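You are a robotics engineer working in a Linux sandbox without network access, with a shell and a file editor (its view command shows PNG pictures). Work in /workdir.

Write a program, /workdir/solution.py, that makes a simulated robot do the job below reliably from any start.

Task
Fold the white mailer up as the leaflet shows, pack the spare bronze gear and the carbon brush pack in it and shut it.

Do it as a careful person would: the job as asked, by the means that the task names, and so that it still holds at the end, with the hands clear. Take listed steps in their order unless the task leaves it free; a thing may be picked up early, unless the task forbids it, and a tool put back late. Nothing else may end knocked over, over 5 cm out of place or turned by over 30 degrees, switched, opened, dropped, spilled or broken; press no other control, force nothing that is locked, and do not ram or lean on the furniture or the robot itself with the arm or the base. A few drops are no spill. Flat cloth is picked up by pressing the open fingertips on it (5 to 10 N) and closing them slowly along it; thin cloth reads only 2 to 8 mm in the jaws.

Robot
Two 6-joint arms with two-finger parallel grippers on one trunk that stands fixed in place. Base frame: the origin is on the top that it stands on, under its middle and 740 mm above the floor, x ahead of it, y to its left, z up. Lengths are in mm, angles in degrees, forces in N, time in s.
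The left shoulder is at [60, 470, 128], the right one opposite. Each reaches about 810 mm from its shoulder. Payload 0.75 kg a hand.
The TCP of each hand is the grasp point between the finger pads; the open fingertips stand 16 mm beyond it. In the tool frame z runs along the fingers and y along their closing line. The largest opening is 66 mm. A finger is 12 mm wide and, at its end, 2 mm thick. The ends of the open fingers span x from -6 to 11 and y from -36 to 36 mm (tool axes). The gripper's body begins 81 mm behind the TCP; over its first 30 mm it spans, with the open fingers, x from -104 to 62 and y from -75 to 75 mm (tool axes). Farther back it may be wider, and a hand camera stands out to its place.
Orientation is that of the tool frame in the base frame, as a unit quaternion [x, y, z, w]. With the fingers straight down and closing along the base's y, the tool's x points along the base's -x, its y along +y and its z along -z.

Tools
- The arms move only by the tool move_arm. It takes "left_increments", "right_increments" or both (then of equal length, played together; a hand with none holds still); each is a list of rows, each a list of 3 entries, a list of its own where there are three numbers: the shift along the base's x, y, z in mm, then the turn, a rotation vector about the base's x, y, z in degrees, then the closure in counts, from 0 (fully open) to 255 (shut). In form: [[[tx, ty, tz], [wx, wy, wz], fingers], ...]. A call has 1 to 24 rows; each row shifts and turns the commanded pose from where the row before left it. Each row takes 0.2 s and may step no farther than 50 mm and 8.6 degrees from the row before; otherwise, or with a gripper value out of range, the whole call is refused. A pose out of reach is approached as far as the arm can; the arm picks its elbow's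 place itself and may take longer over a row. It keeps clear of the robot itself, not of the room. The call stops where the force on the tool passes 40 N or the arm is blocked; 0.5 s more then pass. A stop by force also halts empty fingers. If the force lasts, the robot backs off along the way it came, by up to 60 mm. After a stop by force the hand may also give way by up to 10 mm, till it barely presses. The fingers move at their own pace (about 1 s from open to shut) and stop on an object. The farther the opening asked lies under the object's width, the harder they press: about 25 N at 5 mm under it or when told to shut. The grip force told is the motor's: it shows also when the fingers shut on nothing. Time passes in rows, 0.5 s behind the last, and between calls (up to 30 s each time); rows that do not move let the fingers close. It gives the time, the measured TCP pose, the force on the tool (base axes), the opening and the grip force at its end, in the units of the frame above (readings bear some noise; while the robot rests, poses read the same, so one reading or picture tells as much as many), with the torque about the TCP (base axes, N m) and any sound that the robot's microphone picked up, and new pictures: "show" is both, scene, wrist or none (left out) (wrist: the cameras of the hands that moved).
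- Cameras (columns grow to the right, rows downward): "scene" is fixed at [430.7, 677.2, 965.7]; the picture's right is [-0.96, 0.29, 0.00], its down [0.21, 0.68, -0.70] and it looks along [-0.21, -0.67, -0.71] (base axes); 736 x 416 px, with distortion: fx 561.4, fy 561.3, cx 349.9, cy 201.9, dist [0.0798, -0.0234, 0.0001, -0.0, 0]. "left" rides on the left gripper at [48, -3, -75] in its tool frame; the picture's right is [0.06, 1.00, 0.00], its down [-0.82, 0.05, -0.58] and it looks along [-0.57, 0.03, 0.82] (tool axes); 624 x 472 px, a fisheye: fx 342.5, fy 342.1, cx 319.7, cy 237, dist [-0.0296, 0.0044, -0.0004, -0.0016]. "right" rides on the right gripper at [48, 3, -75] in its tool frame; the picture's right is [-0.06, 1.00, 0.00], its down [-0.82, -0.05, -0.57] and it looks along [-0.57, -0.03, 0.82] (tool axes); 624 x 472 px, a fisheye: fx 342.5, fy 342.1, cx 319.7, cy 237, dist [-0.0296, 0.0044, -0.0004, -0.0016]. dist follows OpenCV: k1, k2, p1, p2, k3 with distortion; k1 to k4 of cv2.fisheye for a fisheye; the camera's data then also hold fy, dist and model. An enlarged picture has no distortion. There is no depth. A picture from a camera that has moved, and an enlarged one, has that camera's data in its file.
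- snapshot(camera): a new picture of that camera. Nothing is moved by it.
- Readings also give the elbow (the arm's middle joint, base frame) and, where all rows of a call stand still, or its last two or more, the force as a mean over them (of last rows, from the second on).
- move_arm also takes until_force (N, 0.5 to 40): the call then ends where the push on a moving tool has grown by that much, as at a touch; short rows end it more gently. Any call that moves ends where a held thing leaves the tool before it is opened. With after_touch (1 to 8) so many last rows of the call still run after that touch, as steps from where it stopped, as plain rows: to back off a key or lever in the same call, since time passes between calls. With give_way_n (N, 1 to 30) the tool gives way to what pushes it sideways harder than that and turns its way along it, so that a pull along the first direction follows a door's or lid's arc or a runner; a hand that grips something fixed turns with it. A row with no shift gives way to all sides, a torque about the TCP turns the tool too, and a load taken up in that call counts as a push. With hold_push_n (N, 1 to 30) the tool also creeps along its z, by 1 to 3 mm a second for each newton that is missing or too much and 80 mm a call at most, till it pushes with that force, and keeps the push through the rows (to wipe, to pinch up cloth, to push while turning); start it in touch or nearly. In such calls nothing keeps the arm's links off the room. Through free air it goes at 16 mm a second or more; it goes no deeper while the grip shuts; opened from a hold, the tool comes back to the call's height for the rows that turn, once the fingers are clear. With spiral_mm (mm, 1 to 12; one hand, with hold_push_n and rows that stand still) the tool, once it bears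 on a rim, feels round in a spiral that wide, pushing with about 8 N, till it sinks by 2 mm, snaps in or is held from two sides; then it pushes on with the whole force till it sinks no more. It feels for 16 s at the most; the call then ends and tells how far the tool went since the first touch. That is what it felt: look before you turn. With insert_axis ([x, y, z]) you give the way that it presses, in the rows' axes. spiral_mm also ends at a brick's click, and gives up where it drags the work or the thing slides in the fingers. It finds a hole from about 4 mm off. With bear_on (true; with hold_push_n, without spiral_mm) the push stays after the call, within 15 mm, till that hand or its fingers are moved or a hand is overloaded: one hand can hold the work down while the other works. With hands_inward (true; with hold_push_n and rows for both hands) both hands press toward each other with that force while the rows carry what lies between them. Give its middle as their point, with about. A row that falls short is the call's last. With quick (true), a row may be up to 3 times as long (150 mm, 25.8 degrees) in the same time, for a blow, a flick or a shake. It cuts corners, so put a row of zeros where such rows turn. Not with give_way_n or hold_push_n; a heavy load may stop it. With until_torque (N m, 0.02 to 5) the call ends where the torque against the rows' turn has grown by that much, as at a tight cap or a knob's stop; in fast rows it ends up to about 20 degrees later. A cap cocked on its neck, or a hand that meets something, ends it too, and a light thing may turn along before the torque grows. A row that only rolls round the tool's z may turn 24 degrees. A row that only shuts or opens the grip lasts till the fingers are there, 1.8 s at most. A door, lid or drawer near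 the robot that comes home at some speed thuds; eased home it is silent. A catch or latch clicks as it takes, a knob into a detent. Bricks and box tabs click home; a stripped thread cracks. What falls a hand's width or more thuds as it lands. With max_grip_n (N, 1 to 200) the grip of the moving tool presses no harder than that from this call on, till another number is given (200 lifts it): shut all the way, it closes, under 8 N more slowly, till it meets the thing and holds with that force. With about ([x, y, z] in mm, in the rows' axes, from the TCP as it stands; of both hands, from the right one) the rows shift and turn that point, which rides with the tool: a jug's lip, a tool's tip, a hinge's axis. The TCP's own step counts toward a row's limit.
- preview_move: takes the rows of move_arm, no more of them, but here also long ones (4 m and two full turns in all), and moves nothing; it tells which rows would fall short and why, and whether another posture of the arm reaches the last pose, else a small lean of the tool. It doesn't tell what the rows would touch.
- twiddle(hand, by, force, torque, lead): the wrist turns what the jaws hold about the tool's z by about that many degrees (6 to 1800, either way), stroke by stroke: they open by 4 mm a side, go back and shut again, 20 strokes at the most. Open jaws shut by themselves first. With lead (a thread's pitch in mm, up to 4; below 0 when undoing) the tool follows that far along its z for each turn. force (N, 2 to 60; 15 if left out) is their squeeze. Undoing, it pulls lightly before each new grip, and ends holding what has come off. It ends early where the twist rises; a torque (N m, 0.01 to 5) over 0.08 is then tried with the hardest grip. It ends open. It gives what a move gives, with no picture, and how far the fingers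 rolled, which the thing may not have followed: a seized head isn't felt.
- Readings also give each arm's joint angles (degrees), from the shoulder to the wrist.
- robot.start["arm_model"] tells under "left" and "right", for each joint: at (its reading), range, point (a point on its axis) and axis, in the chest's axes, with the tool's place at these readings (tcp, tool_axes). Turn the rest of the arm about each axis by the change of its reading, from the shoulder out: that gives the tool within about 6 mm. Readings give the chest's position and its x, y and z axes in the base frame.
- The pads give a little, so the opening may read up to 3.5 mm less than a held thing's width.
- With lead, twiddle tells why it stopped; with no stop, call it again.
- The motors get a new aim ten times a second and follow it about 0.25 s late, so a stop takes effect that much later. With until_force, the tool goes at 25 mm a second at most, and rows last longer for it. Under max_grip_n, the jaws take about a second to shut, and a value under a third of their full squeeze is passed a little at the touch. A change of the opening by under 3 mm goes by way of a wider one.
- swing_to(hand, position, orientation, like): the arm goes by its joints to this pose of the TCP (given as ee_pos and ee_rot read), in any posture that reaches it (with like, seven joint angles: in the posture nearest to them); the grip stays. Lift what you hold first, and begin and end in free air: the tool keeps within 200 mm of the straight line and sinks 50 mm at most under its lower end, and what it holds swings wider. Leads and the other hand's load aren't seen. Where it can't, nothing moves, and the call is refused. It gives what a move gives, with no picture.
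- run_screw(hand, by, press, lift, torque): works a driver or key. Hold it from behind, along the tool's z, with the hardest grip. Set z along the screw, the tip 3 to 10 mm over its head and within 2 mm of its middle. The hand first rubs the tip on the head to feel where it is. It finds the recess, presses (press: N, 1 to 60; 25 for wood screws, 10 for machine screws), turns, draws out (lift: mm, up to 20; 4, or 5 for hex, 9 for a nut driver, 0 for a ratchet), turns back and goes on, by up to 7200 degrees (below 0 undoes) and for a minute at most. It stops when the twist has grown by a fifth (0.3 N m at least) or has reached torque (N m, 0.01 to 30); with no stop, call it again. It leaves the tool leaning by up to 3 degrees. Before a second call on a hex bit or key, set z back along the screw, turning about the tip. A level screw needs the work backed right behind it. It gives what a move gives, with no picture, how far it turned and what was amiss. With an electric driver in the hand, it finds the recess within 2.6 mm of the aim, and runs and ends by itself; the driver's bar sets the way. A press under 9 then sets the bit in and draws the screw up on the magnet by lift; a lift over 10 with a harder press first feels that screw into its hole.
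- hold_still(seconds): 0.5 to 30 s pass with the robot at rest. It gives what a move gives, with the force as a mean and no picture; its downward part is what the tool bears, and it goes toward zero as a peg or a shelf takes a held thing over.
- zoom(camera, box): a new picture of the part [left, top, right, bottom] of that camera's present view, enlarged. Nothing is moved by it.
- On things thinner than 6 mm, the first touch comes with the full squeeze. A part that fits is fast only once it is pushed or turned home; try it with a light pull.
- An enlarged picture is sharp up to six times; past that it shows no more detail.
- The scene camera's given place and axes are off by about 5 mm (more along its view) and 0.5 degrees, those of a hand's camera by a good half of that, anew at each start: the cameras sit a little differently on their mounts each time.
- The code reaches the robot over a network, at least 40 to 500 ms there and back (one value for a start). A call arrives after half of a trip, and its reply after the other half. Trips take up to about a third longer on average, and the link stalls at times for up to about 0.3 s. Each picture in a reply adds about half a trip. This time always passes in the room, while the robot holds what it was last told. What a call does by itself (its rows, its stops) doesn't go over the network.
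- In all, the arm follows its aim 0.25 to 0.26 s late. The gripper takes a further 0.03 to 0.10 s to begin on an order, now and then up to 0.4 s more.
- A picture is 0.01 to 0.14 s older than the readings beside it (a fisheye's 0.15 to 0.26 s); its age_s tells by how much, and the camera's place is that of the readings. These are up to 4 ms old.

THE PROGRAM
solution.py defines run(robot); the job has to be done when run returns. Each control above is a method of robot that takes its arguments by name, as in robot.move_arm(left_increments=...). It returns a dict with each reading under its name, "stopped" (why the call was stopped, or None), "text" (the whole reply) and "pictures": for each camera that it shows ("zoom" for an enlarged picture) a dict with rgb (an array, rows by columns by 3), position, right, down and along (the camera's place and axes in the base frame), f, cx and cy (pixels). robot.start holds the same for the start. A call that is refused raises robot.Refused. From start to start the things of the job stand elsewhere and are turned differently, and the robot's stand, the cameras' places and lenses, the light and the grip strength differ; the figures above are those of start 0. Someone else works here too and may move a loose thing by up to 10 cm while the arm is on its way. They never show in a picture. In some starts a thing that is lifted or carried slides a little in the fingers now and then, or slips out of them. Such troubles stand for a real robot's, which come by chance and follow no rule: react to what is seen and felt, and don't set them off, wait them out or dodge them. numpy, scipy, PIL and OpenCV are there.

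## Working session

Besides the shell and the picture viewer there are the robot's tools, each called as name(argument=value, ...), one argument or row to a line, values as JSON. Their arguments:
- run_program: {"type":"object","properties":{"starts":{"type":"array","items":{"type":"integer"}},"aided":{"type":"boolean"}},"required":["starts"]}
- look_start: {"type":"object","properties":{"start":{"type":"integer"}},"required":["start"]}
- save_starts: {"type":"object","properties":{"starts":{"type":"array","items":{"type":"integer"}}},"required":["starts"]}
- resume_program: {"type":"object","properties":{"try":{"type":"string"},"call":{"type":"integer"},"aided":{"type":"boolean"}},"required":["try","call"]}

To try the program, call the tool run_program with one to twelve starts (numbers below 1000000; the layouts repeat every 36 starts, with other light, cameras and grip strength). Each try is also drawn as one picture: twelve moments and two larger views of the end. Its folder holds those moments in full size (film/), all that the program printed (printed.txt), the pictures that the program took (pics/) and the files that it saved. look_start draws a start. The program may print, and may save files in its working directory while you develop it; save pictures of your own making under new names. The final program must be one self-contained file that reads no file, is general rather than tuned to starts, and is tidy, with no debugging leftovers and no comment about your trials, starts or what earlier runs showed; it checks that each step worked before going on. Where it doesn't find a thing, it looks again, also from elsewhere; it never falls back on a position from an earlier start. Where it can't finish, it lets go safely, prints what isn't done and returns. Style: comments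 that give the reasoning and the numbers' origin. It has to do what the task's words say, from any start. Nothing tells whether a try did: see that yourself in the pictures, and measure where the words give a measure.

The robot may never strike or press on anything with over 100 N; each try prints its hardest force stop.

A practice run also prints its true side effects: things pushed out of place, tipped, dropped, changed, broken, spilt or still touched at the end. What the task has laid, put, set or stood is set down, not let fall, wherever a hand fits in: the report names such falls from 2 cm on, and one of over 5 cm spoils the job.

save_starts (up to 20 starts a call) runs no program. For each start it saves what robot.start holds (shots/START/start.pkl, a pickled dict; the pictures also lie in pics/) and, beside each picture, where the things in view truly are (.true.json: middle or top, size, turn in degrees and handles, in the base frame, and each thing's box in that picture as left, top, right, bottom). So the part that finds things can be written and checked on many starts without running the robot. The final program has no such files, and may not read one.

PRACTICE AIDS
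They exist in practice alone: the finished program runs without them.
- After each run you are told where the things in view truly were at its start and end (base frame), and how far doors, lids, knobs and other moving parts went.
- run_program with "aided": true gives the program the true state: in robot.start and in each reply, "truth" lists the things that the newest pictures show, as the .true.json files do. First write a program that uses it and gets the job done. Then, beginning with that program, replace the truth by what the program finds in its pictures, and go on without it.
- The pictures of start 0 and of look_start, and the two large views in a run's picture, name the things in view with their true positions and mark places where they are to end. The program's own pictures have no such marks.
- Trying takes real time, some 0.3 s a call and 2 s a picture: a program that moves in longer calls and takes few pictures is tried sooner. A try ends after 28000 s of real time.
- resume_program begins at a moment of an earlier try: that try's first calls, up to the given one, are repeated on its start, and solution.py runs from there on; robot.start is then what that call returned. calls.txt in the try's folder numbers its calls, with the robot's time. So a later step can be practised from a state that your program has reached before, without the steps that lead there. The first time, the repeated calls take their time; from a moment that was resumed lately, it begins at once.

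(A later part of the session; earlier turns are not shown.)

```bash
cd /workdir; cat src/75_hems.py src/80_lid.py src/90_job.py
```

```text
# ---------------------------------------------------------------- side walls
class Hem:
    """One side wall (outer wall, narrow top, inner wall with its tab) and the hand that rolls it over."""
    V = -25         # this far toward the front, the hand's small camera stays clear of the standing lid
    LATCHED = 89.5, 86, 93

    def __init__(self, rig, hand):
        self.rig, self.hand, self.s = rig, hand, SIDE[hand]
        self.names = [part + SIGN[hand] for part in ('outer', 'top', 'inner')]

    def axes(self, lean):
        return leaning(self.hand, lean, 0, 90)

    def point(self, angles, along, z=CARD / 2):
        """The point of the inner wall that lies this far from its crease."""
        return on_panel(self.names[2], (self.s * (148.1 + along), self.V, z), **dict(zip(self.names, angles)))

    def move(self, step, *aims, **more):
        return self.rig.move(step=step, touch=HANDS, **{self.hand: list(aims)}, **more)

    def held(self, *angles, strut=0.0):
        """The inner wall between the jaws, pushed along the outer wall toward the floor's crease."""
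        push = strut * np.array([-self.s * cosd(angles[0]), 0, -sind(angles[0])])
        return Aim(self.point(angles, 13), self.axes(90 - sum(angles)), SHUT, push)

    def grasp(self):
        flap = Flap(self.names[2], (202.7 * self.s, self.V), (-self.s, 0), 57, 1.0, behind=self.names[:2])
        get_under(self.rig, self.hand, flap, self.axes(15), self.axes(33))
        R = self.axes(35)
        self.move(10, *[by_finger(self.point((o, 3, i), along, 0), R, opening, self.s * EX)
                        for o, i, along, opening in ((6, 38, 44, 66), (9, 42, 35, 52), (10, 42, 24, 38), (10, 42, 14, 24))])
        self.move(4, Aim(self.point((12, 3, 40), 13), R, closure(14)))
        if self.rig.grip(self.hand, SHUT) < 0.9:
            raise Trouble('the inner wall is not between the fingers')

    def reach(self):
        """How far the fingertips are from the floor's crease."""
        return np.linalg.norm((self.rig.local(self.hand)[0] - (83.3 * self.s, 0, CARD / 2))[::2])

    def break_top(self):
        """Left to itself, the inner crease takes all the bend. Pushed end-on, the narrow top buckles instead."""
        self.move(12, self.held(35, 5, 40), self.held(65, 3, 25), self.held(96, 0, 10))
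        checkpoint(self.rig, 'g' + self.hand[0])  # DEV
        self.move(12, self.held(70, 8, 35), self.held(54, 12, 56, strut=3))
        self.move(6, self.held(54, 14, 58, strut=7))
        start = self.reach()
        for newton in (11, 14, 16, 18, 20):
            self.move(3, self.held(54, 20, 54, strut=newton))
            log('   r', round(self.reach() - start, 1))  # DEV
            if self.reach() < start - 8:
                break
        checkpoint(self.rig, 'h' + self.hand[0])  # DEV
        self.move(12, self.held(50, 85, -5), self.held(45, 65, 0))
        R, point = self.axes(-18), self.point((45, 65, 0), 13)
        self.rig.move(step=20, **{self.hand: [Aim(point - back * R[:, 2], R, closure(opening))
                                              for back, opening in ((0, 25), (20, 50), (55, 62))]})

    def outer(self, u, z, opening, lean):
        return by_finger(np.array([self.s * u, self.V, z]), self.axes(lean), opening, self.s * EX)

    def astride(self, height, top, inner, along):
        """One fingertip on the upright outer wall, the other on the back of the inner wall."""
        a, b = np.array([85.3 * self.s, self.V, height]), self.point((90, top, inner), along, -.5)
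        lean = np.degrees(np.arctan2(b[2] - a[2], abs(b[0] - a[0])))
        return Aim((a + b) / 2, self.axes(lean), closure(np.linalg.norm(b - a)))

    def roll(self):
        """The outer finger stands the wall up while the inner one rolls the inner wall over the ears and down."""
        self.rig.clicks = 0
        self.rig.move(step=25, **{self.hand: [self.outer(175, 125, 62, 5), self.outer(205, 100, 62, 20), self.outer(200, 45, 62, 33)]})
        self.move(10, self.outer(160, 45, 62, 33), self.outer(118, 44, 49, 33))
        self.move(10, self.outer(100, 44, 47, 33), self.outer(85.3, 44, 47, 31))
        self.move(7, self.astride(40, 70, 45, 36))
        self.move(7, self.astride(30, 78, 58, 40))
        checkpoint(self.rig, 'o' + self.hand[0])  # DEV
        self.move(7, self.astride(17, 86, 72, 47))
        checkpoint(self.rig, 'p' + self.hand[0])  # DEV
        self.move(4, Aim((77.5 * self.s, self.V, 13), self.axes(0), closure(17)))

    def latch(self):
        """Pinched against the ears, the tab stands over its slot, and a little drag downward sends it home."""
        for path in ([(9, 13), (7, 11), (7, 8)], [(13, 13), (13, 22), (6, 22), (6, 14)]):
            if not self.rig.clicks:
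                self.move(4, *[Aim((78 * self.s, self.V, z), self.axes(0), closure(w)) for w, z in path])
        self.move(10, *[Aim((80 * self.s, self.V, z), self.axes(0), closure(w)) for w, z in ((14, 14), (30, 18), (45, 80))])
        self.rig.tracker.expect(1, **dict(zip(self.names, self.LATCHED)))
        self.rig.tracker.may_have_slid(3, 1.5)

    def stands(self):
        """With the hands away, a side wall that isn't latched springs back to about 55 degrees."""
        tracker = self.rig.tracker
        if tracker.angles()[self.names[0]] < 72 or tracker.angles()[self.names[2]] < 70:
            return False
        tracker.expect(.5, **dict(zip(self.names, self.LATCHED)), **{wall + ' ear' + SIGN[self.hand]: 89.5 for wall in ('front', 'back')})
        return True

    def hold(self):
        """Hold the box down by this finished wall."""
        top = np.array([80 * self.s, -5, 61.5])
        over = lying(self.hand, top + 15 * EZ, 45, lean=66)
        self.rig.move(**{self.hand: [Aim(over.tip - 20 * over.R[:, 2] + 10 * EZ, over.R, over.grip), over]})
        self.move(5, lying(self.hand, top + 2 * EZ, 45, lean=66), lying(self.hand, top, 45, 15, 66))


# ---------------------------------------------------------------- the lid
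def at_lid(hand, angles, opening=0.0, out=0.0, push=0.0):
    """A hand astride the standing lid, from the side; it can hold the box down through it."""
    R = leaning(hand, 62, 0, 180)
    return Aim(on_panel('lid', (SIDE[hand] * 46, 160, CARD / 2), **angles) - out * R[:, 2], R, closure(opening), -push * EZ)


def fold_wing(rig, hand, angles):
    """Sweep a wing round with the front finger until it lies against the lid, with the other finger behind that.

    Pinched flat like this, it springs back to about square, and then finds its way into the box by itself.
    """
    s, wing, R = SIDE[hand], 'wing' + SIGN[hand], leaning(hand, 62, 0, 180)
    behind = on_panel('lid', (60 * s, 160, -1), **angles)[1]

    def at(angle, off=1.0, out=40.0, slack=4.0):
        point = on_panel(wing, (s * (71.6 + out), 160, -off), **{**angles, wing: angle})
        return by_finger(point, R, max(behind + slack - point[1], 25 if angle < 90 else 0), -EY)

    start = at(angles[wing], 16)
    rig.move(**{hand: [Aim(start.tip + (45 * s, -25, 10), R, start.grip), Aim(start.tip + 30 * s * EX, R), start]})
    rig.move(step=10, touch=HANDS, **{hand: [at(a, out=44) for a in range(15, 91, 15) if a > angles[wing]] + [at(a) for a in (105, 120)]
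                                      + [at(135, 1, 36), at(150, 1, 33, 2), at(165, 1, 30, 0)]})
    if rig.grip(hand, SHUT) < 4.3:          # two layers of card read about 6 mm, one about 2
        raise Trouble('a wing is not between the fingers')


def at_flap(angles, flap, opening=0.0, out=0.0):
    """The right hand, level, at the side edge of the tuck flap."""
    R, t = panel_poses({**angles, 'flap': flap})['flap']
    return Aim(R @ (-56 - out, 226, CARD / 2) + t, np.column_stack([R[:, 1], np.cross(EX, R[:, 1]), EX]), closure(opening))


def fold_flap(rig, angles):
    """Turn the tuck flap well past square. It keeps about half of that, and its spring later holds the lid shut."""
    first = at_flap(angles, 0, 40, 40)
    rig.move(right=[Aim(first.tip + (-40, -20, 10), leaning('right', 55, -15, 130), first.grip), first])
    rig.move(step=15, right=at_flap(angles, 0, 40))
    if rig.grip('right', SHUT) < 0.9:
        raise Trouble('the tuck flap is not between the fingers')
    rig.move(step=12, touch=HANDS, right=[at_flap(angles, a) for a in range(20, 141, 20)])
    rig.move(step=20, touch=HANDS, right=[at_flap(angles, a) for a in (110, 85, 68)] + [at_flap(angles, 68, 25), at_flap(angles, 68, 30, 45)])
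    rig.move(right=Aim((-165, 15, 150), leaning('right', 70, 0, 180)))
    rig.tracker.expect(7, flap=68)


def fold_wings(rig):
    """One hand backs the lid while the other folds its wing; the lid would tilt before a wing bends."""
    angles = rig.tracker.angles()
    rig.move(left=[Aim((150, 10, 140), leaning('left', 55, -15, 130), closure(40)), at_lid('left', angles, 40, 95), at_lid('left', angles, 40, 70)])
    rig.move(step=15, left=at_lid('left', angles, 40))
    rig.grip('left', SHUT)
    rig.move(step=5, left=at_lid('left', angles, push=9))
    if angles['flap'] < 50:
        fold_flap(rig, angles)
    else:
        rig.move(right=Aim((-165, 15, 150), leaning('right', 70, 0, 180)))
    checkpoint(rig, 'f')  # DEV
    fold_wing(rig, 'right', angles)
    rig.move(step=15, touch=HANDS, left=[at_lid('left', angles), at_lid('left', angles, 25), at_lid('left', angles, 30, 95)],
             right=Aim(rig.local('right')[0], leaning('right', 62, 0, 180), SHUT, -9 * EZ))
    checkpoint(rig, 'v')  # DEV
    fold_wing(rig, 'left', angles)
    rig.ease('right')
    paths = {}
    for hand in HANDS:
        rear = at_lid(hand, angles).tip + 5 * EY
        paths[hand] = [by_finger(rear + SIDE[hand] * out * EX, leaning(hand, 62, 0, 180), opening, EY)
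                       for out, opening in ((0, 12), (5, 32), (20, 50), (45, 60), (90, 60))]
    rig.move(step=15, touch=HANDS, **paths)
    rig.move(**{hand: [Aim((145 * s, 0, 115), leaning(hand, 50, -15, 120)), Aim((150 * s, -20, 115), leaning(hand, 25, 0, 60), OPEN)]
                for hand, s in SIDE.items()})
    rig.tracker.expect(7, **{'wing+': 95, 'wing-': 95})
    rig.tracker.expect(4, lid=angles['lid'])
    rig.tracker.may_have_slid(3, 2)


def astride_lid(angles, rise, flap, above=0.0, off=0.0, push=0.0):
    """The right hand's fingertips on the lid, which rises by this angle, and on its flap."""
    angles = {**angles, 'lid': 180 - angles['back'] - rise, 'flap': flap}
    a, b = on_panel('lid', (-5, 172, -above), **angles), on_panel('flap', (-5, 232, -off), **angles)
    R = leaning('right', np.degrees(np.arctan2(a[2] - b[2], a[1] - b[1])), -90, 0)
    return Aim((a + b) / 2, R, closure(min(66, np.linalg.norm(a - b))), push * unit(on_panel('back', (-5, 107, 0), **angles) - b))


def on_lid(angles, rise, opening, lean, above=0.0, push=0.0):
    """The right hand's rear fingertip on the lid's back; the hand leans toward the front."""
    point = on_panel('lid', (-5, 172, -above), **{**angles, 'lid': 180 - angles['back'] - rise})
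    aim = by_finger(point, leaning('right', lean, -90, 0), opening, EY)
    aim.force = -push * EZ
    return aim


def shut_lid(rig):
    angles = rig.tracker.angles()
    rise, flap = 180 - angles['back'] - angles['lid'], angles['flap']
    # The creases would tip the light box over, so two fingertips hold it down, just outside the wing's way.
    R, top = leaning('left', 70, 0, 0), np.array([79, 12, 66.5])
    over = on_lid(angles, rise, 0, -3, 20)
    rig.move(left=Aim(top + (10, 0, 14), R, closure(55)),
             right=[Aim((-130, 50, 190), leaning('right', 10, 0, 0), SHUT), Aim(over.tip + 55 * EZ, over.R), over])
    rig.move(step=5, left=[Aim(top + 2 * EZ, R), Aim(top, R, force=-15 * EZ)])
    checkpoint(rig, 'p')  # DEV
    rig.move(step=10, touch=HANDS, right=[on_lid(angles, r, 0, lean, above) for r, lean, above in ((rise, -5, 8), (75, -15, 3), (60, -25, 1), (44, -33, 0))]
             + [on_lid(angles, 43, 50, -33), astride_lid(angles, 45, flap, 0, 5)])
    see(rig, 'zoom', w=110, at=(0, 0, 80))  # DEV
    rig.move(step=5, touch=HANDS, right=[astride_lid(angles, 45, f) for f in (80, 96, 114)])
    see(rig, 'zoom', w=110, at=(0, 0, 80))  # DEV
    checkpoint(rig, 'q')  # DEV
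    rig.move(step=4, touch=HANDS, right=[astride_lid(angles, r, 114) for r in (38, 32, 27, 23)])
    see(rig, 'zoom', w=110)  # DEV
    checkpoint(rig, 'r')  # DEV
    for place in ((22, 55, 25, 0, 1), (18, 66, 8, 0, 2), (13, 66, 0, 0, 2), (8, 66, 0, 0, 2), (4, 66, -3, 0, 3), (0, 66, -5, 0, 4), (-3, 66, -5, 0, 4)):
        rig.move(step=6, touch=HANDS, right=on_lid(angles, *place))
        if rig.lag('right')[2] < -4:
            break
    see(rig, 'zoom', w=110)  # DEV
    checkpoint(rig, 's')  # DEV
    rig.move(step=8, right=[on_lid(angles, 0, 66, -5, above) for above in (3, 25, 70)])
    rig.move(right=Aim((-150, -20, 130), leaning('right', 25, 0, 45)))
    withdraw(rig, 'left')
    rig.tracker.expect(3, lid=90, flap=88, **{'wing+': 90, 'wing-': 90})
    rig.tracker.may_have_slid(3, 2)


# ---------------------------------------------------------------- the job
# Places (x, y, yaw) for the blank, midway between the arms: where the lid can rise past the mast's foot
# (50 mm round the origin), and where both arms reach all of the box.
BACK_PLACE, BOX_PLACE = (303, 5, np.pi / 2), (215, 5, np.pi / 2)
WALLS = [any_angle(wall, 0, 100) for wall in ('front', 'back')]
STANDING = [any_angle(wall, 50, 90, 10) for wall in ('front', 'back')]
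LID = [any_angle('lid', -20, 100), any_angle('flap', -20, 140), any_angle('wing+', -20, 140), any_angle('wing-', -20, 140)]


def front_place(rig):
    """Where 22 mm of the front wall jut out; at a far edge, nearer to the right arm, or that couldn't reach."""
    return rig.edge - 84, -0.35 * max(0, rig.edge - 330), np.pi / 2


def ears(hand):
    return [any_angle(wall + ' ear' + SIGN[hand], -40, 140) for wall in ('back', 'front')]


def within(rig, low, high, *names):
    return all(low <= rig.tracker.angles()[name] <= high for name in names)


def let_go(rig):
    """After a mishap: take the load off, set a carried part down, open a little, draw back and go out to the sides."""
    def tolerate(action, *arguments, **more):
        try:
            action(*arguments, **more)
        except Trouble:
            pass

    for hand in HANDS:
        rig.ease(hand)
    if rig.carrying and holds(rig):
        goal = rig.goal['right']
        tolerate(rig.move, frame=BASE, step=6, options={'until_force': 12}, right=Aim(flat(goal.tip, GRIP_HEIGHT), goal.R))
    rig.carrying = False
    for hand in sorted(HANDS, key=lambda hand: -rig.goal[hand].tip[2]):         # the lower hand holds the box
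        goal, grip = rig.goal[hand], closure(min(66, rig.arms[hand].width + 14))
        tolerate(rig.move, frame=BASE, step=15, **{hand: [Aim(goal.tip + 2 * EZ, goal.R, grip),
                                                          Aim(goal.tip + 6 * EZ - 75 * goal.R[:, 2], goal.R)]})
        tip, R = rig.local(hand)
        out = np.array([SIDE[hand] * max(190, SIDE[hand] * tip[0]), tip[1], max(tip[2], 90)])
        tolerate(rig.move, **{hand: [Aim(out, R), Aim(out, leaning(hand, 20, 0, 60))]})
    rig.tracker.may_have_slid(8, 3)


def see_to(rig, what, action, look, doubts, done, tries=2):
    """Do a step, look at the creases that it may have changed, and do it again as long as it hasn't worked."""
    for _ in range(tries):
        try:
            action()
        except Trouble as trouble:
            print(f'{what}: {trouble}')
            log('NOTE', what, trouble)  # DEV
            let_go(rig)
        look(rig, doubts)
        checkpoint(rig, what.replace('the ', '').replace(' ', '_'))  # DEV
        if done():
            return
    raise Trouble(f'{what} has not worked')


def get_ready(rig):
    find_blank(rig)
    if abs(rig.tracker.x[2] - np.pi / 2) > 1.2:
        raise Trouble('the blank lies the wrong way round')
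    calibrate(rig)
    find_table_edge(rig)
    see_to(rig, 'making room', lambda: clear_away(rig, [front_place(rig), BACK_PLACE, BOX_PLACE]), look_over, [], lambda: len(rig.places) == 2)


def raise_walls(rig):
    def front():
        drag(rig, front_place(rig))
        checkpoint(rig, 'F')  # DEV
        raise_front_wall(rig)

    def back():
        drag(rig, BACK_PLACE)
        checkpoint(rig, 'B')  # DEV
        raise_back_wall(rig)

    see_to(rig, 'the front wall', front, look_over, WALLS[:1], lambda: within(rig, 64, 100, 'front'))
    see_to(rig, 'the back wall', back, look_over, [WALLS[1], LID[0], LID[3]], lambda: within(rig, 64, 100, 'back'))


def fold_ears(rig, hand):
    def open_ears():
        return [wall for wall in ('back', 'front') if not within(rig, 72, 180, wall + ' ear' + SIGN[hand])]

    def fold():
        drag(rig, BOX_PLACE, 3)
        hold_far_end(rig, OTHER[hand])
        for wall in open_ears():
            fold_ear(rig, hand, wall)
        lift(rig, 40, OTHER[hand])

    see_to(rig, f'the {hand} ears', fold, look_in, STANDING + ears(hand) + [LID[2 if hand == 'left' else 3]], lambda: not open_ears())


def roll_side_wall(rig, hand):
    other, hem = OTHER[hand], Hem(rig, hand)

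    def roll():
        rig.move(**{hand: lower_finger((207 * SIDE[hand], -20, 60), hem.axes(15))})
        if hand == 'right':
            brace_walls(rig, other)
        else:
            Hem(rig, other).hold()
        if rig.tracker.angles()[hem.names[1]] < 45:
            hem.grasp()
            hem.break_top()
        hem.roll()
        hem.latch()
        withdraw(rig, other)

    states = [dict(zip(hem.names, angles)) for angles in
              ((0, 0, 0), (8, 3, 25), (30, 5, 30), (50, 5, 30), (48, 65, -10), (55, 55, 55), (70, 60, 80), Hem.LATCHED)]
    see_to(rig, f'the {hand} side wall', roll, look_in, STANDING + [states], hem.stands)


def pack_parts(rig):
    for part in PARTS:
        see_to(rig, f'the {part.name}', lambda: pack(rig, part), look_for_parts, [], lambda: in_box(rig, part))


def shut_box(rig):
    see_to(rig, 'the wings', lambda: fold_wings(rig), look_in, LID,
           lambda: within(rig, 78, 125, 'wing+', 'wing-') and within(rig, 50, 100, 'flap'), 1)
    see_to(rig, 'the lid', lambda: shut_lid(rig), look_in, LID, lambda: within(rig, 84, 100, 'lid'), 1)


STEPS = (('find the things', get_ready),
         ('raise the front and back wall', raise_walls),
         ('fold the ears in', lambda rig: [fold_ears(rig, hand) for hand in ('right', 'left')]),
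         ('roll the side walls over', lambda rig: [roll_side_wall(rig, hand) for hand in ('right', 'left')]),
         ('pack the gear and the brush pack', pack_parts),
         ('shut the lid', shut_box))


def run(robot):
    rig = Rig(robot)
    for i, (_, step) in enumerate(STEPS):
        try:
            step(rig)
        except (Trouble, robot.Refused) as trouble:
            print(f'Stopped: {trouble}. Not done:', '; '.join(name for name, _ in STEPS[i:]))
            log('Trouble', trouble)  # DEV
            let_go(rig)
            return
    print('The mailer is folded, packed and shut.')
    log('NOTE done')  # DEV
```

```bash
cd /workdir; cat src/50_rig.py src/60_moves.py src/20_mailer.py; cat dev/full.py
```

```text
# ---------------------------------------------------------------- moving
OPEN, SHUT = 0, 255


class Trouble(Exception):
    """A step can't be done or didn't work."""


class Aim:
    """A point of a hand's path: fingertips' middle, tool axes, closure (None: as before), push (N)."""

    def __init__(self, tip, R, grip=None, force=(0, 0, 0)):
        self.tip, self.R, self.grip, self.force = np.array(tip, float), R, grip, np.array(force, float)

    def moved(self, M, origin):
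        return Aim(origin + M @ self.tip, M @ self.R, self.grip, M @ self.force)

    def toward(self, other, t):
        return Aim(self.tip + t * (other.tip - self.tip), exp_rot(t * log_rot(other.R @ self.R.T)) @ self.R,
                   other.grip, self.force + t * (other.force - self.force))


class Rig:
    """Moves the hands along paths given in the mailer's frame, and takes pictures into the tracker."""
    carrying = settled = False
    clicks = 0
    edge = None                             # the x at which the table ends

    def __init__(self, robot):
        self.robot, self.reply = robot, robot.start
        self.arms = {hand: Arm(robot.start, hand) for hand in HANDS}
        self.tracker = Tracker(self.arms)
        self.places = {}                    # where the loose parts were last seen: name -> x, y, yaw
        self.goal = {hand: Aim(*arm.pose(), OPEN) for hand, arm in self.arms.items()}     # base frame

    def call(self, tool, **arguments):
        self.reply = getattr(self.robot, tool)(**arguments)
        self.settled = tool != 'move_arm'
        self.clicks += sum('click' in line for line in self.reply['text'].split('\n') if line.startswith('heard'))
        if 'left_ee_pos' in self.reply:
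            for arm in self.arms.values():
                arm.read(self.reply)
        debug_call(self, tool)  # DEV
        return self.reply

    def local(self, hand):
        """Where a hand truly is, in the mailer's frame."""
        (M, origin), (tip, R) = self.tracker.frame(), self.arms[hand].pose()
        return M.T @ (tip - origin), M.T @ R

    def lag(self, hand):
        """How far a hand has stayed behind its aim, in the mailer's axes."""
        return self.tracker.frame()[0].T @ (self.goal[hand].tip - self.arms[hand].pose()[0])

    def move(self, step=30.0, touch=(), frame=None, options=None, **paths):
        """left, right: an Aim or a list of them, passed together. step is the longest shift of a row.

        touch names the hands that may end up pressing on something without having been told to push.
        """
        M, origin = frame or self.tracker.frame()
        paths = {hand: path if isinstance(path, list) else [path] for hand, path in paths.items()}
        plan, at = {hand: [] for hand in paths}, {hand: self.goal[hand] for hand in paths}
        count = max(map(len, paths.values()))
        for i in range(count):
            ends, rows = {}, 1.0
            for hand, path in paths.items():
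                end = ends[hand] = path[min(i, len(path) - 1)].moved(M, origin)
                end.grip = at[hand].grip if end.grip is None else end.grip
                rows = max(rows, np.linalg.norm(end.tip - at[hand].tip) / step,
                           np.linalg.norm(end.force - at[hand].force) / 4,
                           np.degrees(np.linalg.norm(log_rot(end.R @ at[hand].R.T))) / min(7.0, 0.7 * step))
            rows = int(np.ceil(rows - 1e-6))
            shares = list(np.arange(1, rows + 1) / rows)
            if i == count - 1 and step > 12 and rows > 1:
                shares[-1:] = [1 - 0.3 / rows, 1.0]                 # ease out, or the joints overshoot
            for hand in paths:
                plan[hand] += [at[hand].toward(ends[hand], t) for t in shares]
            at = ends
        for hand, steps in plan.items():
            arm = self.arms[hand]
            q = arm.aim
            for i, aim in enumerate(steps):
                q = arm.solve(aim.tip, aim.R, q)
                if q is None:
                    raise Trouble(f'the {hand} hand cannot reach {np.round(aim.tip)}')
                steps[i] = (q + arm.give(q, aim.force), aim.grip)
        self.play(plan, at, touch, options)

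    def play(self, plan, ends, touch=(), options=None):
        """Send joint paths as rows. A stop on the way is Trouble: it also takes the load off a holding hand."""
        first, stops, count = 0, 0, len(next(iter(plan.values())))
        while first < count:
            rows = {hand + '_increments': [self.arms[hand].row(*s) for s in steps[first:first + 24]]
                    for hand, steps in plan.items()}
            reply = self.call('move_arm', **rows, **(options or {}))
            why = reply['stopped'] or ''
            if 'held thing' in why and not self.carrying:
                # Card that gives way between the jaws looks like a lost load to the robot: go on from that row.
                first += int(re.search(r'stopped in row (\d+)', reply['text']).group(1))
                for hand, arm in self.arms.items():
                    plan.setdefault(hand, [(arm.aim, arm.grip)] * count)
                    arm.restart(hanging=not self.goal[hand].force.any())
                stops += 1
                first = min(first, count - 1) if stops < 4 else first
            elif why or any('out of reach' in key for key in reply):
                for hand, arm in self.arms.items():     # a stop sets the commands to where the hands are
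                    if hand in plan or why:
                        arm.restart(hanging='force' not in why)
                        self.goal[hand] = Aim(*arm.pose(), arm.grip)
                debug_move(self, plan)  # DEV
                raise Trouble(why or 'a pose was out of reach')
            else:
                first += 24
        for hand in ends:
            self.goal[hand] = ends[hand]
            if hand not in touch and not ends[hand].force.any():
                self.arms[hand].trim(0.6)
        debug_move(self, plan)  # DEV

    def grip(self, hand, closure, newton=200, rows=1):
        """Move the jaws alone; returns the opening."""
        self.arms[hand].grip = self.goal[hand].grip = closure
        self.call('move_arm', max_grip_n=newton, **{hand + '_increments': [[[0] * 3, [0] * 3, closure]] * rows})
        debug_move(self, [hand])  # DEV
        return self.arms[hand].width

    def ease(self, hand):
        """Stop pressing without moving: the command goes to where the joints stand."""
        arm = self.arms[hand]
        arm.aim, arm.side = arm.q.copy(), np.zeros(6)
        self.goal[hand] = Aim(*arm.pose(), arm.grip)
        self.call('move_arm', **{hand + '_increments': [arm.row(arm.q, arm.grip)]})
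        debug_move(self, [hand])  # DEV

    def picture(self, source):
        if not self.settled:
            self.call('hold_still', seconds=0.7)        # right after a move, pictures lag behind the readings
        cam = Camera(self.call('snapshot', camera=source)['pictures'][source])
        if source != 'scene':
            cam.q = self.arms[source].q.copy()
        debug_picture(self, cam, source)  # DEV
        return cam

    def look(self, *sources, share=0.6):
        return [self.tracker.update(self.picture(source), source, share) for source in sources]


# ---------------------------------------------------------------- ways to handle card
def flat(point, z=0.0):
    return np.array([point[0], point[1], z], float)


SIDE = {'left': 1, 'right': -1}             # the end of the mailer (sign of u) that each hand works at
SIGN = {'left': '+', 'right': '-'}
OTHER = {'left': 'right', 'right': 'left'}
BASE = np.eye(3), np.zeros(3)


def compass(degrees):
    return np.array([cosd(degrees), sind(degrees), 0.0])


def pointing(back, camera):
    """Tool axes with the wrist in the direction back from the fingertips, and the hand's camera on that side."""
    return tool_axes(-unit(back), np.cross(-unit(back), camera))


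def leaning(hand, lean, toward, camera):
    """Tool axes by compass directions: 0 is outward at the hand's own end of the mailer, 90 is toward the lid."""
    mirror = np.array([SIDE[hand], 1, 1])
    return pointing(mirror * (sind(lean) * compass(toward) + cosd(lean) * EZ), mirror * compass(camera))


def closure(opening):
    return 255 * (1 - opening / 66)


def on_panel(name, point, **angles):
    """Where a point of the flat blank lies at these crease angles."""
    R, t = panel_poses(angles)[name]
    return R @ np.asarray(point, float) + t


def finger_offset(R, opening=66.0):
    """From the fingertips' middle to the lowest point of the lower fingertip's pad."""
    return -opening / 2 * np.sign(R[2, 1]) * R[:, 1] - 5.5 * np.clip(R[2, 0] / .15, -1, 1) * R[:, 0]


def lower_finger(point, R, force=(0, 0, 0)):
    """The aim that puts the lower of the open fingertips at a point."""
    return Aim(np.asarray(point, float) - finger_offset(R), R, OPEN, force)


def pressing(point, R, newton, grip=SHUT):
    """The aims that bring the fingertips down on card that lies on the table: over it, near it, pressing."""
    low = CARD + 5 * abs(R[2, 0])           # a tilted fingertip meets the card with its corner
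    return [Aim(flat(point, low + up), R, grip, -force * EZ) for up, force in ((15, 0), (2, 0), (0, newton))]


def hold_down(rig, hand, point, R, newton=10.0, grip=SHUT):
    over, *down = pressing(point, R, newton, grip)
    rig.move(**{hand: over})
    rig.move(step=5, **{hand: down})


def lift(rig, height, *hands):
    """Take the load off these hands, then raise their fingertips straight up to this height."""
    goals = {hand: rig.goal[hand] for hand in hands}
    rig.move(frame=BASE, **{hand: [Aim(g.tip + EZ, g.R), Aim(flat(g.tip, max(height, g.tip[2] + 2)), g.R)]
                            for hand, g in goals.items()})


def bending(angle):
    """The springy part of a first bend (degrees); the rest of it stays in the crease."""
    return min(angle, 6.3 + 0.45 * angle)


class Flap:
    """A flap that lies on the table, and the fingertip's places about its crease."""

    def __init__(self, name, edge, inward, radius, stiffness, behind=()):
        self.name, self.edge, self.inward, self.behind = name, flat(edge), flat(inward), behind
        self.radius, self.stiffness = radius, stiffness         # mm from the crease; N mm per degree
        self.crease = self.edge + radius * self.inward

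    def gap(self, rig):
        """How high the edge stands, as far as is known."""
        return on_panel(self.name, self.edge, **rig.tracker.angles())[2]

    def look(self, rig, hand):
        """See what bend the flap has kept. The creases behind its own may have taken some of it."""
        guesses = ((0, 0, 0), (2, 15, 0), (3, 13, 10), (3, 3, 22), (8, 10, 30)) if self.behind else ((0,), (15,), (30,))
        rig.tracker.may_have_slid(1, .3)
        read_creases(rig.tracker, {hand: rig.picture(hand)}, [[dict(zip((*self.behind, self.name), g)) for g in guesses]], .4)

    def point(self, angle, past):
        """A point at this angle about the crease, so many mm past the flap's edge."""
        return self.crease + (self.radius - past) * (sind(angle) * EZ - cosd(angle) * self.inward)

    def path(self, R, *places):
        return [lower_finger(self.point(angle, past), R) for angle, past in places]

    def sweep(self, R, *places, strut=0.0):
        """The same with the push that the crease asks for, and one of strut newtons toward the crease."""
        return [lower_finger(self.point(a, past), R, self.stiffness * bending(a) / (self.radius - past)
                             * (cosd(a) * EZ + sind(a) * self.inward)
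                             + strut * (cosd(a) * self.inward - sind(a) * EZ)) for a, past in places]


def catch_edge(rig, hand, flap, R, out):
    """Bring the outer of the open fingers to bear on a flat flap's cut edge, and lift that edge a little.

    The fingertip is set on the table and strained toward the edge. As the load comes off, it slides up to the edge.
    """
    rig.move(**{hand: lower_finger(flap.point(0, -out) + 8 * EZ, R)})
    flap.crease[2] = 0
    rig.move(step=4, touch=[hand], **{hand: [lower_finger(flap.point(0, -out) + z * EZ, R) for z in (3, 1, -1.5)]})
    flap.crease[2] = np.clip((rig.local(hand)[0] + finger_offset(R))[2], -1, 2.5)
    rig.move(step=8, touch=[hand], **{hand: [lower_finger(flap.point(0, past) - EZ, R) for past in (-out, 0, 4)]})
    rig.move(step=8, touch=[hand], **{hand: [lower_finger(flap.point(0, 4.5) + z * EZ, R) for z in (-.6, -.3, 0, .5, 1.5, 4, 7)]})


def get_under(rig, hand, flap, steep, shallow):
    """Get the outer of the open fingers under a flat flap; it ends there, with the flap at about 30 degrees.

    The fingertip, set on the table, bears on the cut edge, and friction takes the edge up with it. The crease
    keeps some of that bend, so the next pass finds a gap, and the edge lies on the finger's pad.
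    """
    beside = lower_finger(flap.point(0, -8) + 14 * EZ, steep)
    rig.move(**{hand: beside})
    rig.tracker.may_have_slid(2, 1)
    locate(rig, hand, share=.5)
    for out in (3, 4, 2, 5, 3):
        if flap.gap(rig) < 8:
            catch_edge(rig, hand, flap, steep, out)
            arc = flap.sweep(steep, (7, 0), strut=4) + flap.sweep(steep, *[(a, 0) for a in range(12, 62, 7)], strut=7)
            end = 85 if flap.behind else 61         # shared among three creases, a small bend springs back entirely
            arc += flap.sweep(steep, *[(a, 0) for a in range(69, end + 1, 8)], strut=4)
            rig.move(step=8, touch=[hand], **{hand: arc})
            rig.move(step=16, **{hand: flap.path(steep, *[(a, -14) for a in range(end - 15, 15, -25)]) + [beside]})
            flap.look(rig, hand)
        if flap.gap(rig) < 8:
            continue
        rig.move(step=14, **{hand: flap.path(shallow, (5, -9))})
        rig.move(step=7, touch=[hand], **{hand: flap.path(shallow, (4, 0), (5, 7)) + flap.sweep(shallow, (14, 8), (24, 8), (32, 8))})
        if rig.lag(hand) @ flap.inward < 5:         # a fingertip that has met the cut edge stays some 9 mm behind
            return
        rig.move(step=16, **{hand: flap.path(shallow, (25, -14)) + [beside]})
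        flap.look(rig, hand)
    raise Trouble('a flap could not be lifted off the table')


def by_finger(point, R, opening, toward):
    """The aim that puts one fingertip at a point: the one that lies toward that direction."""
    return Aim(point - opening / 2 * R[:, 1] * np.sign(R[:, 1] @ toward), R, closure(opening))


# ---------------------------------------------------------------- the mailer
# Mailer frame: origin under the floor's middle, u along the long side, v toward the lid, z up.
# The outline was measured on rectified pictures of the flat blank (mm).
CARD = 3.0


def make_panels():
    """name -> (parent, point on the crease, crease axis, outline, indices of the outline's sides that are no cut)."""
    def flip(points, su, sv=1):
        return [(su * u, sv * v) for u, v in points]

    notch = [(10.6, -106.2), (9, -100.7), (4.5, -96.5)]
    corner = [(66.8, 200.7), (66.8, 230.5), (65.2, 238), (60.6, 244.8), (53.5, 249.4), (46, 251)]
    ear = [(80, 52), (120.3, 52), (124.3, 56), (124.3, 88), (99.6, 102.8), (80, 104)]
    wing = [(72, 109), (80, 110), (88, 113.5), (95, 118), (103.8, 126.3), (112, 136.5), (120, 149), (120, 176),
            (72, 193.6)]
    panels = {
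        'floor': (None, (0, 0), (1, 0), [(83.3, 49), (-83.3, 49), (-83.3, -49), (83.3, -49)], (0, 1, 2, 3)),
        'front': ('floor', (0, -49), (-1, 0), [(80, -49), (-80, -49), (-80, -106.2)] + flip(notch, -1)
                  + [(0, -95.5)] + notch[::-1] + [(80, -106.2)], (0, 1, 10)),
        'back': ('floor', (0, 49), (1, 0), [(79.7, 49), (79.7, 107), (-79.7, 107), (-79.7, 49)], (0, 1, 2, 3)),
        'lid': ('back', (0, 107), (1, 0), [(72, 107), (72, 200.7), (-72, 200.7), (-72, 107)], (0, 1, 2, 3)),
        'flap': ('lid', (0, 200.7), (1, 0), corner + flip(corner, -1)[::-1], (11,)),
    }
    for s, k in ((1, '+'), (-1, '-')):
        axis = (0, -s)
        panels.update({
            'front ear' + k: ('front', (80 * s, 0), axis, flip(ear, s, -1), (5,)),
            'back ear' + k: ('back', (80 * s, 0), axis, flip(ear, s), (5,)),
            'outer' + k: ('floor', (83.3 * s, 0), axis,
                          flip([(83.3, 50), (83.3, -50), (141.3, -50), (141.3, 50)], s), (0, 2)),
            'top' + k: ('outer' + k, (141.3 * s, 0), axis,
                        flip([(141.3, 45.7), (141.3, -45.7), (148.1, -45.4), (148.1, 45.4)], s), (0, 2)),
            'inner' + k: ('top' + k, (148.1 * s, 0), axis,
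                          flip([(148.1, 45.4), (148.1, -45.4), (202.7, -42.7), (202.7, -11), (202.7, 11),
                                (202.7, 42.7)], s), (0, 3)),
            'wing' + k: ('lid', (71.6 * s, 0), axis, flip(wing, s), (8,)),
        })
    return {name: (parent, np.array([*at, CARD / 2]), np.array([*axis, 0.0]), np.array(outline, float), joined)
            for name, (parent, at, axis, outline, joined) in panels.items()}


PANELS = make_panels()
HINGES = list(PANELS)[1:]
SLOTS = [np.array([(73.9 * s, 10.9), (78.4 * s, 10.9), (78.4 * s, -10.9), (73.9 * s, -10.9)]) for s in (1, -1)]


def panel_poses(angles):
    """name -> (R, t) that carries a point of the flat blank to its place at these crease angles (degrees)."""
    poses = {'floor': (np.eye(3), np.zeros(3))}
    for name in HINGES:
        parent, at, axis = PANELS[name][:3]
        Rp, tp = poses[parent]
        R = spin(axis, angles.get(name, 0.0))
        poses[name] = (Rp @ R, Rp @ (at - R @ at) + tp)
    return poses


def outline_samples(outline, skip=(), hole=False, gap=4.0):
    """Rows (u, v, outward normal) every few mm along an outline."""
    after = np.roll(outline, -1, 0)
    sense = np.sign(np.sum(outline[:, 0] * after[:, 1] - outline[:, 1] * after[:, 0])) * (-1 if hole else 1)
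    rows = []
    for i, (a, b) in enumerate(zip(outline, after)):
        length = np.linalg.norm(b - a)
        if i not in skip and length >= gap:
            n = int(length / gap)
            rows += [[*(a + (b - a) * (k + .5) / n), sense * (b - a)[1] / length, -sense * (b - a)[0] / length]
                     for k in range(n)]
    return np.array(rows).reshape(-1, 4)


CUT_EDGES = {name: outline_samples(panel[3], panel[4]) for name, panel in PANELS.items()}
CUT_EDGES['floor'] = np.vstack([outline_samples(slot, hole=True) for slot in SLOTS])


def crease_samples(name):
    """Points along a panel's own crease, and the way from there into the panel."""
    _, at, axis, outline, _ = PANELS[name]
    into = np.cross(EZ, axis)
    near = np.abs((outline - at[:2]) @ into[:2]) < 1
    along = (outline[near] - at[:2]) @ axis[:2]
    return at + np.arange(along.min() + 4, along.max() - 3, 4)[:, None] * axis, into


CREASE_LINES = {name: crease_samples(name) for name in HINGES}
_run = run
def part(robot):
    if robot.start['clock'] < 1: return _run(robot)
    rig = restore(robot, '/workdir/runs/075_start87/ck_wings.pkl')
    shut_lid(rig); look_in(rig, LID); checkpoint(rig, 'endlid')
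run = guarded(part)
```

```bash
cd /workdir; for s in 108 113; do echo "=== $s"; awk '/checkpoint left_ears/{f=1} f' runs/076_start$s/log.txt | head -32 | cut -c1-260; done
```

```text
=== 108
== checkpoint left_ears call 173 337s M(211,4) y90 back=70 front=58 be-=86 fe-=88 w-=11 be+=83 fe+=89 flap=-3
#174 355s/694 R[-174.3  -19.1   69. ] e[0.8 0.9 0.4] F[-7  5 -2] | 
#175 359s/698 L[55.9  1.  71.6] e[-1.  -2.  -0.1] F[6 5 3] | 
#176 362s/704 L[60.1  7.7 44.4] e[ 3.1 -0.8 -1.6] F[ 4  2 27] w16.3 | M(211,4,1) y90 t0 back=93 fe+=82 be+=98 front=77
#177 363s/707 R[-178.8  -24.5   20.3] e[ 0.1  0.5 -2.2] F[ 1 -1  4] | 
#179 match right 55/63 ok (218.0,6.4) y90.7 sd[1.2 1.1] front=80~1 back=94~1 fe+=94~1 be+=87~1 fe-=92~1 be-=90~1 w-=9~1 | 
#180 366s/715 R[-173.9  -25.3   16. ] e[-0.  -0.3 -0.6] F[-7  5  2] | 
#181 368s/718 R[-173.9  -24.5    8.8] e[-0.   0.5  1.7] F[-2  0 13] | 
#182 369s/720 R[-171.7  -25.4    8.4] e[-4.9 -0.4  0.7] F[-14   7  10] | 
#183 371s/725 R[-171.1  -25.9   14.4] e[-4.7 -0.9 -1.3] F[-5  1 -8] | M(211,5,1) y91 t0 o-=3
#184 375s/733 R[-121.5  -22.9   60.3] e[-2.7  2.1 -5.3] F[-9  6  0] | M(211,5,1) y90 t0 i-=28 t-=37 o-=12
#185 377s/738 R[-178.9  -24.2   23.1] e[-0.1  0.8  0.6] F[1 0 5] | i-=10 t-=14 o-=1
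   doubt outer- top- inner- [0, 0, 2, 3, 3, 8] [-2 -6  0 -2 -8 -6]
#187 match right 66/69 ok (217.8,6.0) y90.7 sd[1.1 1.2] front=80~1 back=94~1 fe+=94~1 be+=87~1 fe-=92~1 be-=90~1 t-=21~4 i-=4~4 w-=9~1 | 
#188 381s/749 R[-183.3  -25.8   24.1] e[ 0.5 -0.8  0.1] F[ 6 -7 -4] | 
#189 384s/754 R[-159.   -25.7   46.4] e[ 0.5 -0.7  2.2] F[ 1 -1 -8] | i-=12 t-=18 o-=5
#190 386s/759 R[-148.   -25.6   30.4] e[-1.5 -0.6 -0.2] F[-2 -1  6] w24.7 | i-=17 t-=25 o-=9
#191 387s/762 R[-155.8  -24.6   24.4] e[-1.7  0.4 -1.6] F[ 6 -6 -2] w13.7 | i-=14 t-=21
#192 388s/764 R[-155.6  -24.2   24.4] e[-1.5  0.8 -1.6] F[ 6 -4  0] w1.9 | M(211,4,2) y90 t0 i-=20 t-=24
#193 391s/771 R[-78.5 -32.9  77.5] e[-5.5 -7.9 -1. ] F[-15   3   0] w1.9 | M(216,20,2) y93 t0 i-=13 t-=21 o-=72 be-=89 w-=77 o+=1 be+=120 front=78
== checkpoint gr call 193 391s M(216,20) y93 back=93 front=78 be-=89 fe-=88 i-=13 w-=77 o-=72 t-=21 be+=120 fe+=82 flap=-3
#194 393s/777 R[-107.9  -21.4   61. ] e[ 5.3  3.6 -4.7] F[-9  3 -1] w1.9 | M(211,17,3) y89 t1 i-=45 t-=33 o-=40 w-=47 o+=2 fe+=74 be+=117
#195 394s/779 R[-106.8  -20.8   56.9] e[ 5.5  4.2 -8.4] F[-14   4  -1] w1.9 | M(211,17,2) y89 t0 i-=47 t-=35 o-=41 w-=55 o+=1 be+=115 front=76
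#196 395s/782 R[-105.2  -21.1   56.4] e[ 6.1  3.9 -8.8] F[-21   5   6] w1.9 | i-=40 t-=46 w-=60
   r -1.1
#197 396s/784 R[-103.1  -21.1   55.1] e[  8.2   3.9 -10.1] F[-14   1  11] w1.9 | i-=21 t-=67 o-=40 w-=63
   r -3.0
#198 397s/786 R[-102.2  -20.8   54.4] e[  9.1   4.2 -10.8] F[-18   1  12] w1.9 | i-=12 t-=76 w-=64
   r -4.0
#199 398s/788 R[-101.5  -21.1   53.3] e[  9.7   3.9 -11.9] F[-19   0  12] w2.2 | i-=3 t-=86 w-=65
   r -5.2
#200 399s/791 R[-100.1  -20.8   51. ] e[ 11.2   4.2 -14.2] F[-22   2  12] w2.2 | i-=-17 t-=107 o-=38
=== 113
== checkpoint left_ears call 197 417s M(224,7) y90 back=71 front=58 be-=86 fe-=89 w-=10 be+=86 fe+=90
#198 434s/815 R[-175.2  -20.8   68.3] e[-0.1 -0.8 -0.2] F[-7  5 -1] | 
#199 438s/820 L[56.   3.3 72.3] e[-0.8  0.1  0.6] F[7 5 2] | front=59
#200 442s/826 L[60.3  8.  45.7] e[ 3.2 -0.5 -0.4] F[ 1  2 27] w16.2 | M(224,7,1) y90 t0 front=75 fe+=84 back=93 be+=100
#201 443s/829 R[-181.2  -24.2   21.8] e[-2.4  0.8 -0.8] F[0 0 5] | 
#203 match right 43/57 ok (221.9,5.8) y90.4 sd[1.2 1. ] front=81~2 back=89~1 fe+=94~1 be+=89~1 fe-=94~1 be-=91~1 w-=6~1 | 
#204 447s/836 R[-173.6  -25.3   16. ] e[ 0.3 -0.3 -0.6] F[-6  4  1] | 
#205 448s/839 R[-172.8  -24.6    8.5] e[1.  0.4 1.5] F[-1  0 10] | 
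#206 450s/841 R[-170.8  -25.5    8.2] e[-4.  -0.5  0.7] F[-9  4 13] | 
#207 452s/845 R[-170.7  -25.3   13.4] e[-4.4 -0.3 -2.1] F[-4  0 -8] | o-=2
#208 456s/852 R[-122.1  -22.7   61.4] e[-3.3  2.3 -3.9] F[-9  5  0] | i-=21 t-=40 o-=13
#209 458s/857 R[-178.2  -24.6   23.5] e[0.6 0.4 1. ] F[ 1 -1  4] | i-=6 t-=16 o-=1
   doubt outer- top- inner- [0, 0, 2, 3, 3, 8] [ -2  -6   0  -7  -8 -10]
#211 match right 48/60 ok (222.0,5.5) y90.3 sd[1.1 1. ] front=79~1 back=90~1 fe+=94~1 be+=89~1 fe-=94~1 be-=91~1 t-=20~4 w-=6~1 | 
#212 463s/866 R[-184.1  -25.3   23.8] e[-0.3 -0.3  0.1] F[ 5 -7 -4] | 
#213 465s/870 R[-158.5  -24.6   45.7] e[1.1 0.4 1.8] F[ 1 -1 -8] | i-=8 t-=19 o-=6
#214 468s/875 R[-148.2  -24.9   30. ] e[-1.7  0.1 -0.6] F[-1 -2  4] w24.6 | i-=12 t-=27 o-=9
#215 469s/878 R[-155.   -25.    24.2] e[-0.9 -0.  -1.7] F[ 4 -6 -1] w13.6 | i-=10 t-=24
#216 470s/880 R[-154.3  -24.1   24.9] e[-0.2  0.9 -1.1] F[ 4 -1  0] w2.0 | M(223,7,1) y90 t0 i-=17 t-=28
#217 474s/887 R[-79.7 -35.   76.8] e[ -6.7 -10.   -1.6] F[-15   3  -1] w2.2 | M(228,24,2) y93 t1 i-=11 front=78 t-=26 fe+=79 o-=68 be-=88 o+=1 w-=72 be+=123
== checkpoint gr call 217 474s M(228,24) y93 back=93 front=78 be-=88 fe-=89 i-=11 w-=72 o-=68 t-=26 be+=123 fe+=79
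#218 475s/891 R[-106.6  -20.2   59.9] e[ 6.6  4.8 -5.8] F[-9  4 -2] w2.0 | M(222,20,3) y88 t1 i-=42 front=77 t-=36 fe+=70 o-=40 w-=48 be+=119
#219 476s/893 R[-105.4  -20.2   56.8] e[ 6.9  4.8 -8.4] F[-15   4   0] w2.0 | M(222,20,2) y88 t0 i-=44 t-=38 o-=41 w-=56 be+=118
#220 478s/896 R[-103.5  -20.4   56.2] e[ 7.8  4.6 -9. ] F[-20   5   4] w2.0 | i-=39 t-=47 w-=60
   r -1.2
#221 479s/898 R[-101.3  -20.5   54.2] e[ 10.    4.5 -11. ] F[-15   1  11] w2.0 | i-=17 t-=72 o-=39 w-=62
   r -3.8
#222 480s/899 R[-100.3  -20.3   53.2] e[ 11.    4.7 -12.1] F[-6 -3 14] w2.0 | i-=5 t-=84 w-=64
   r -5.2
#223 481s/902 R[-99.4 -20.7  52. ] e[ 11.8   4.3 -13.2] F[-15   0  13] w2.1 | M(222,21,2) y88 t0 i-=-6 t-=96 o-=38
   r -6.5
#224 482s/904 R[-98.5 -20.6  50.4] e[ 12.8   4.4 -14.8] F[-15  -1  13] w2.2 | i-=-17 t-=108 w-=65
```

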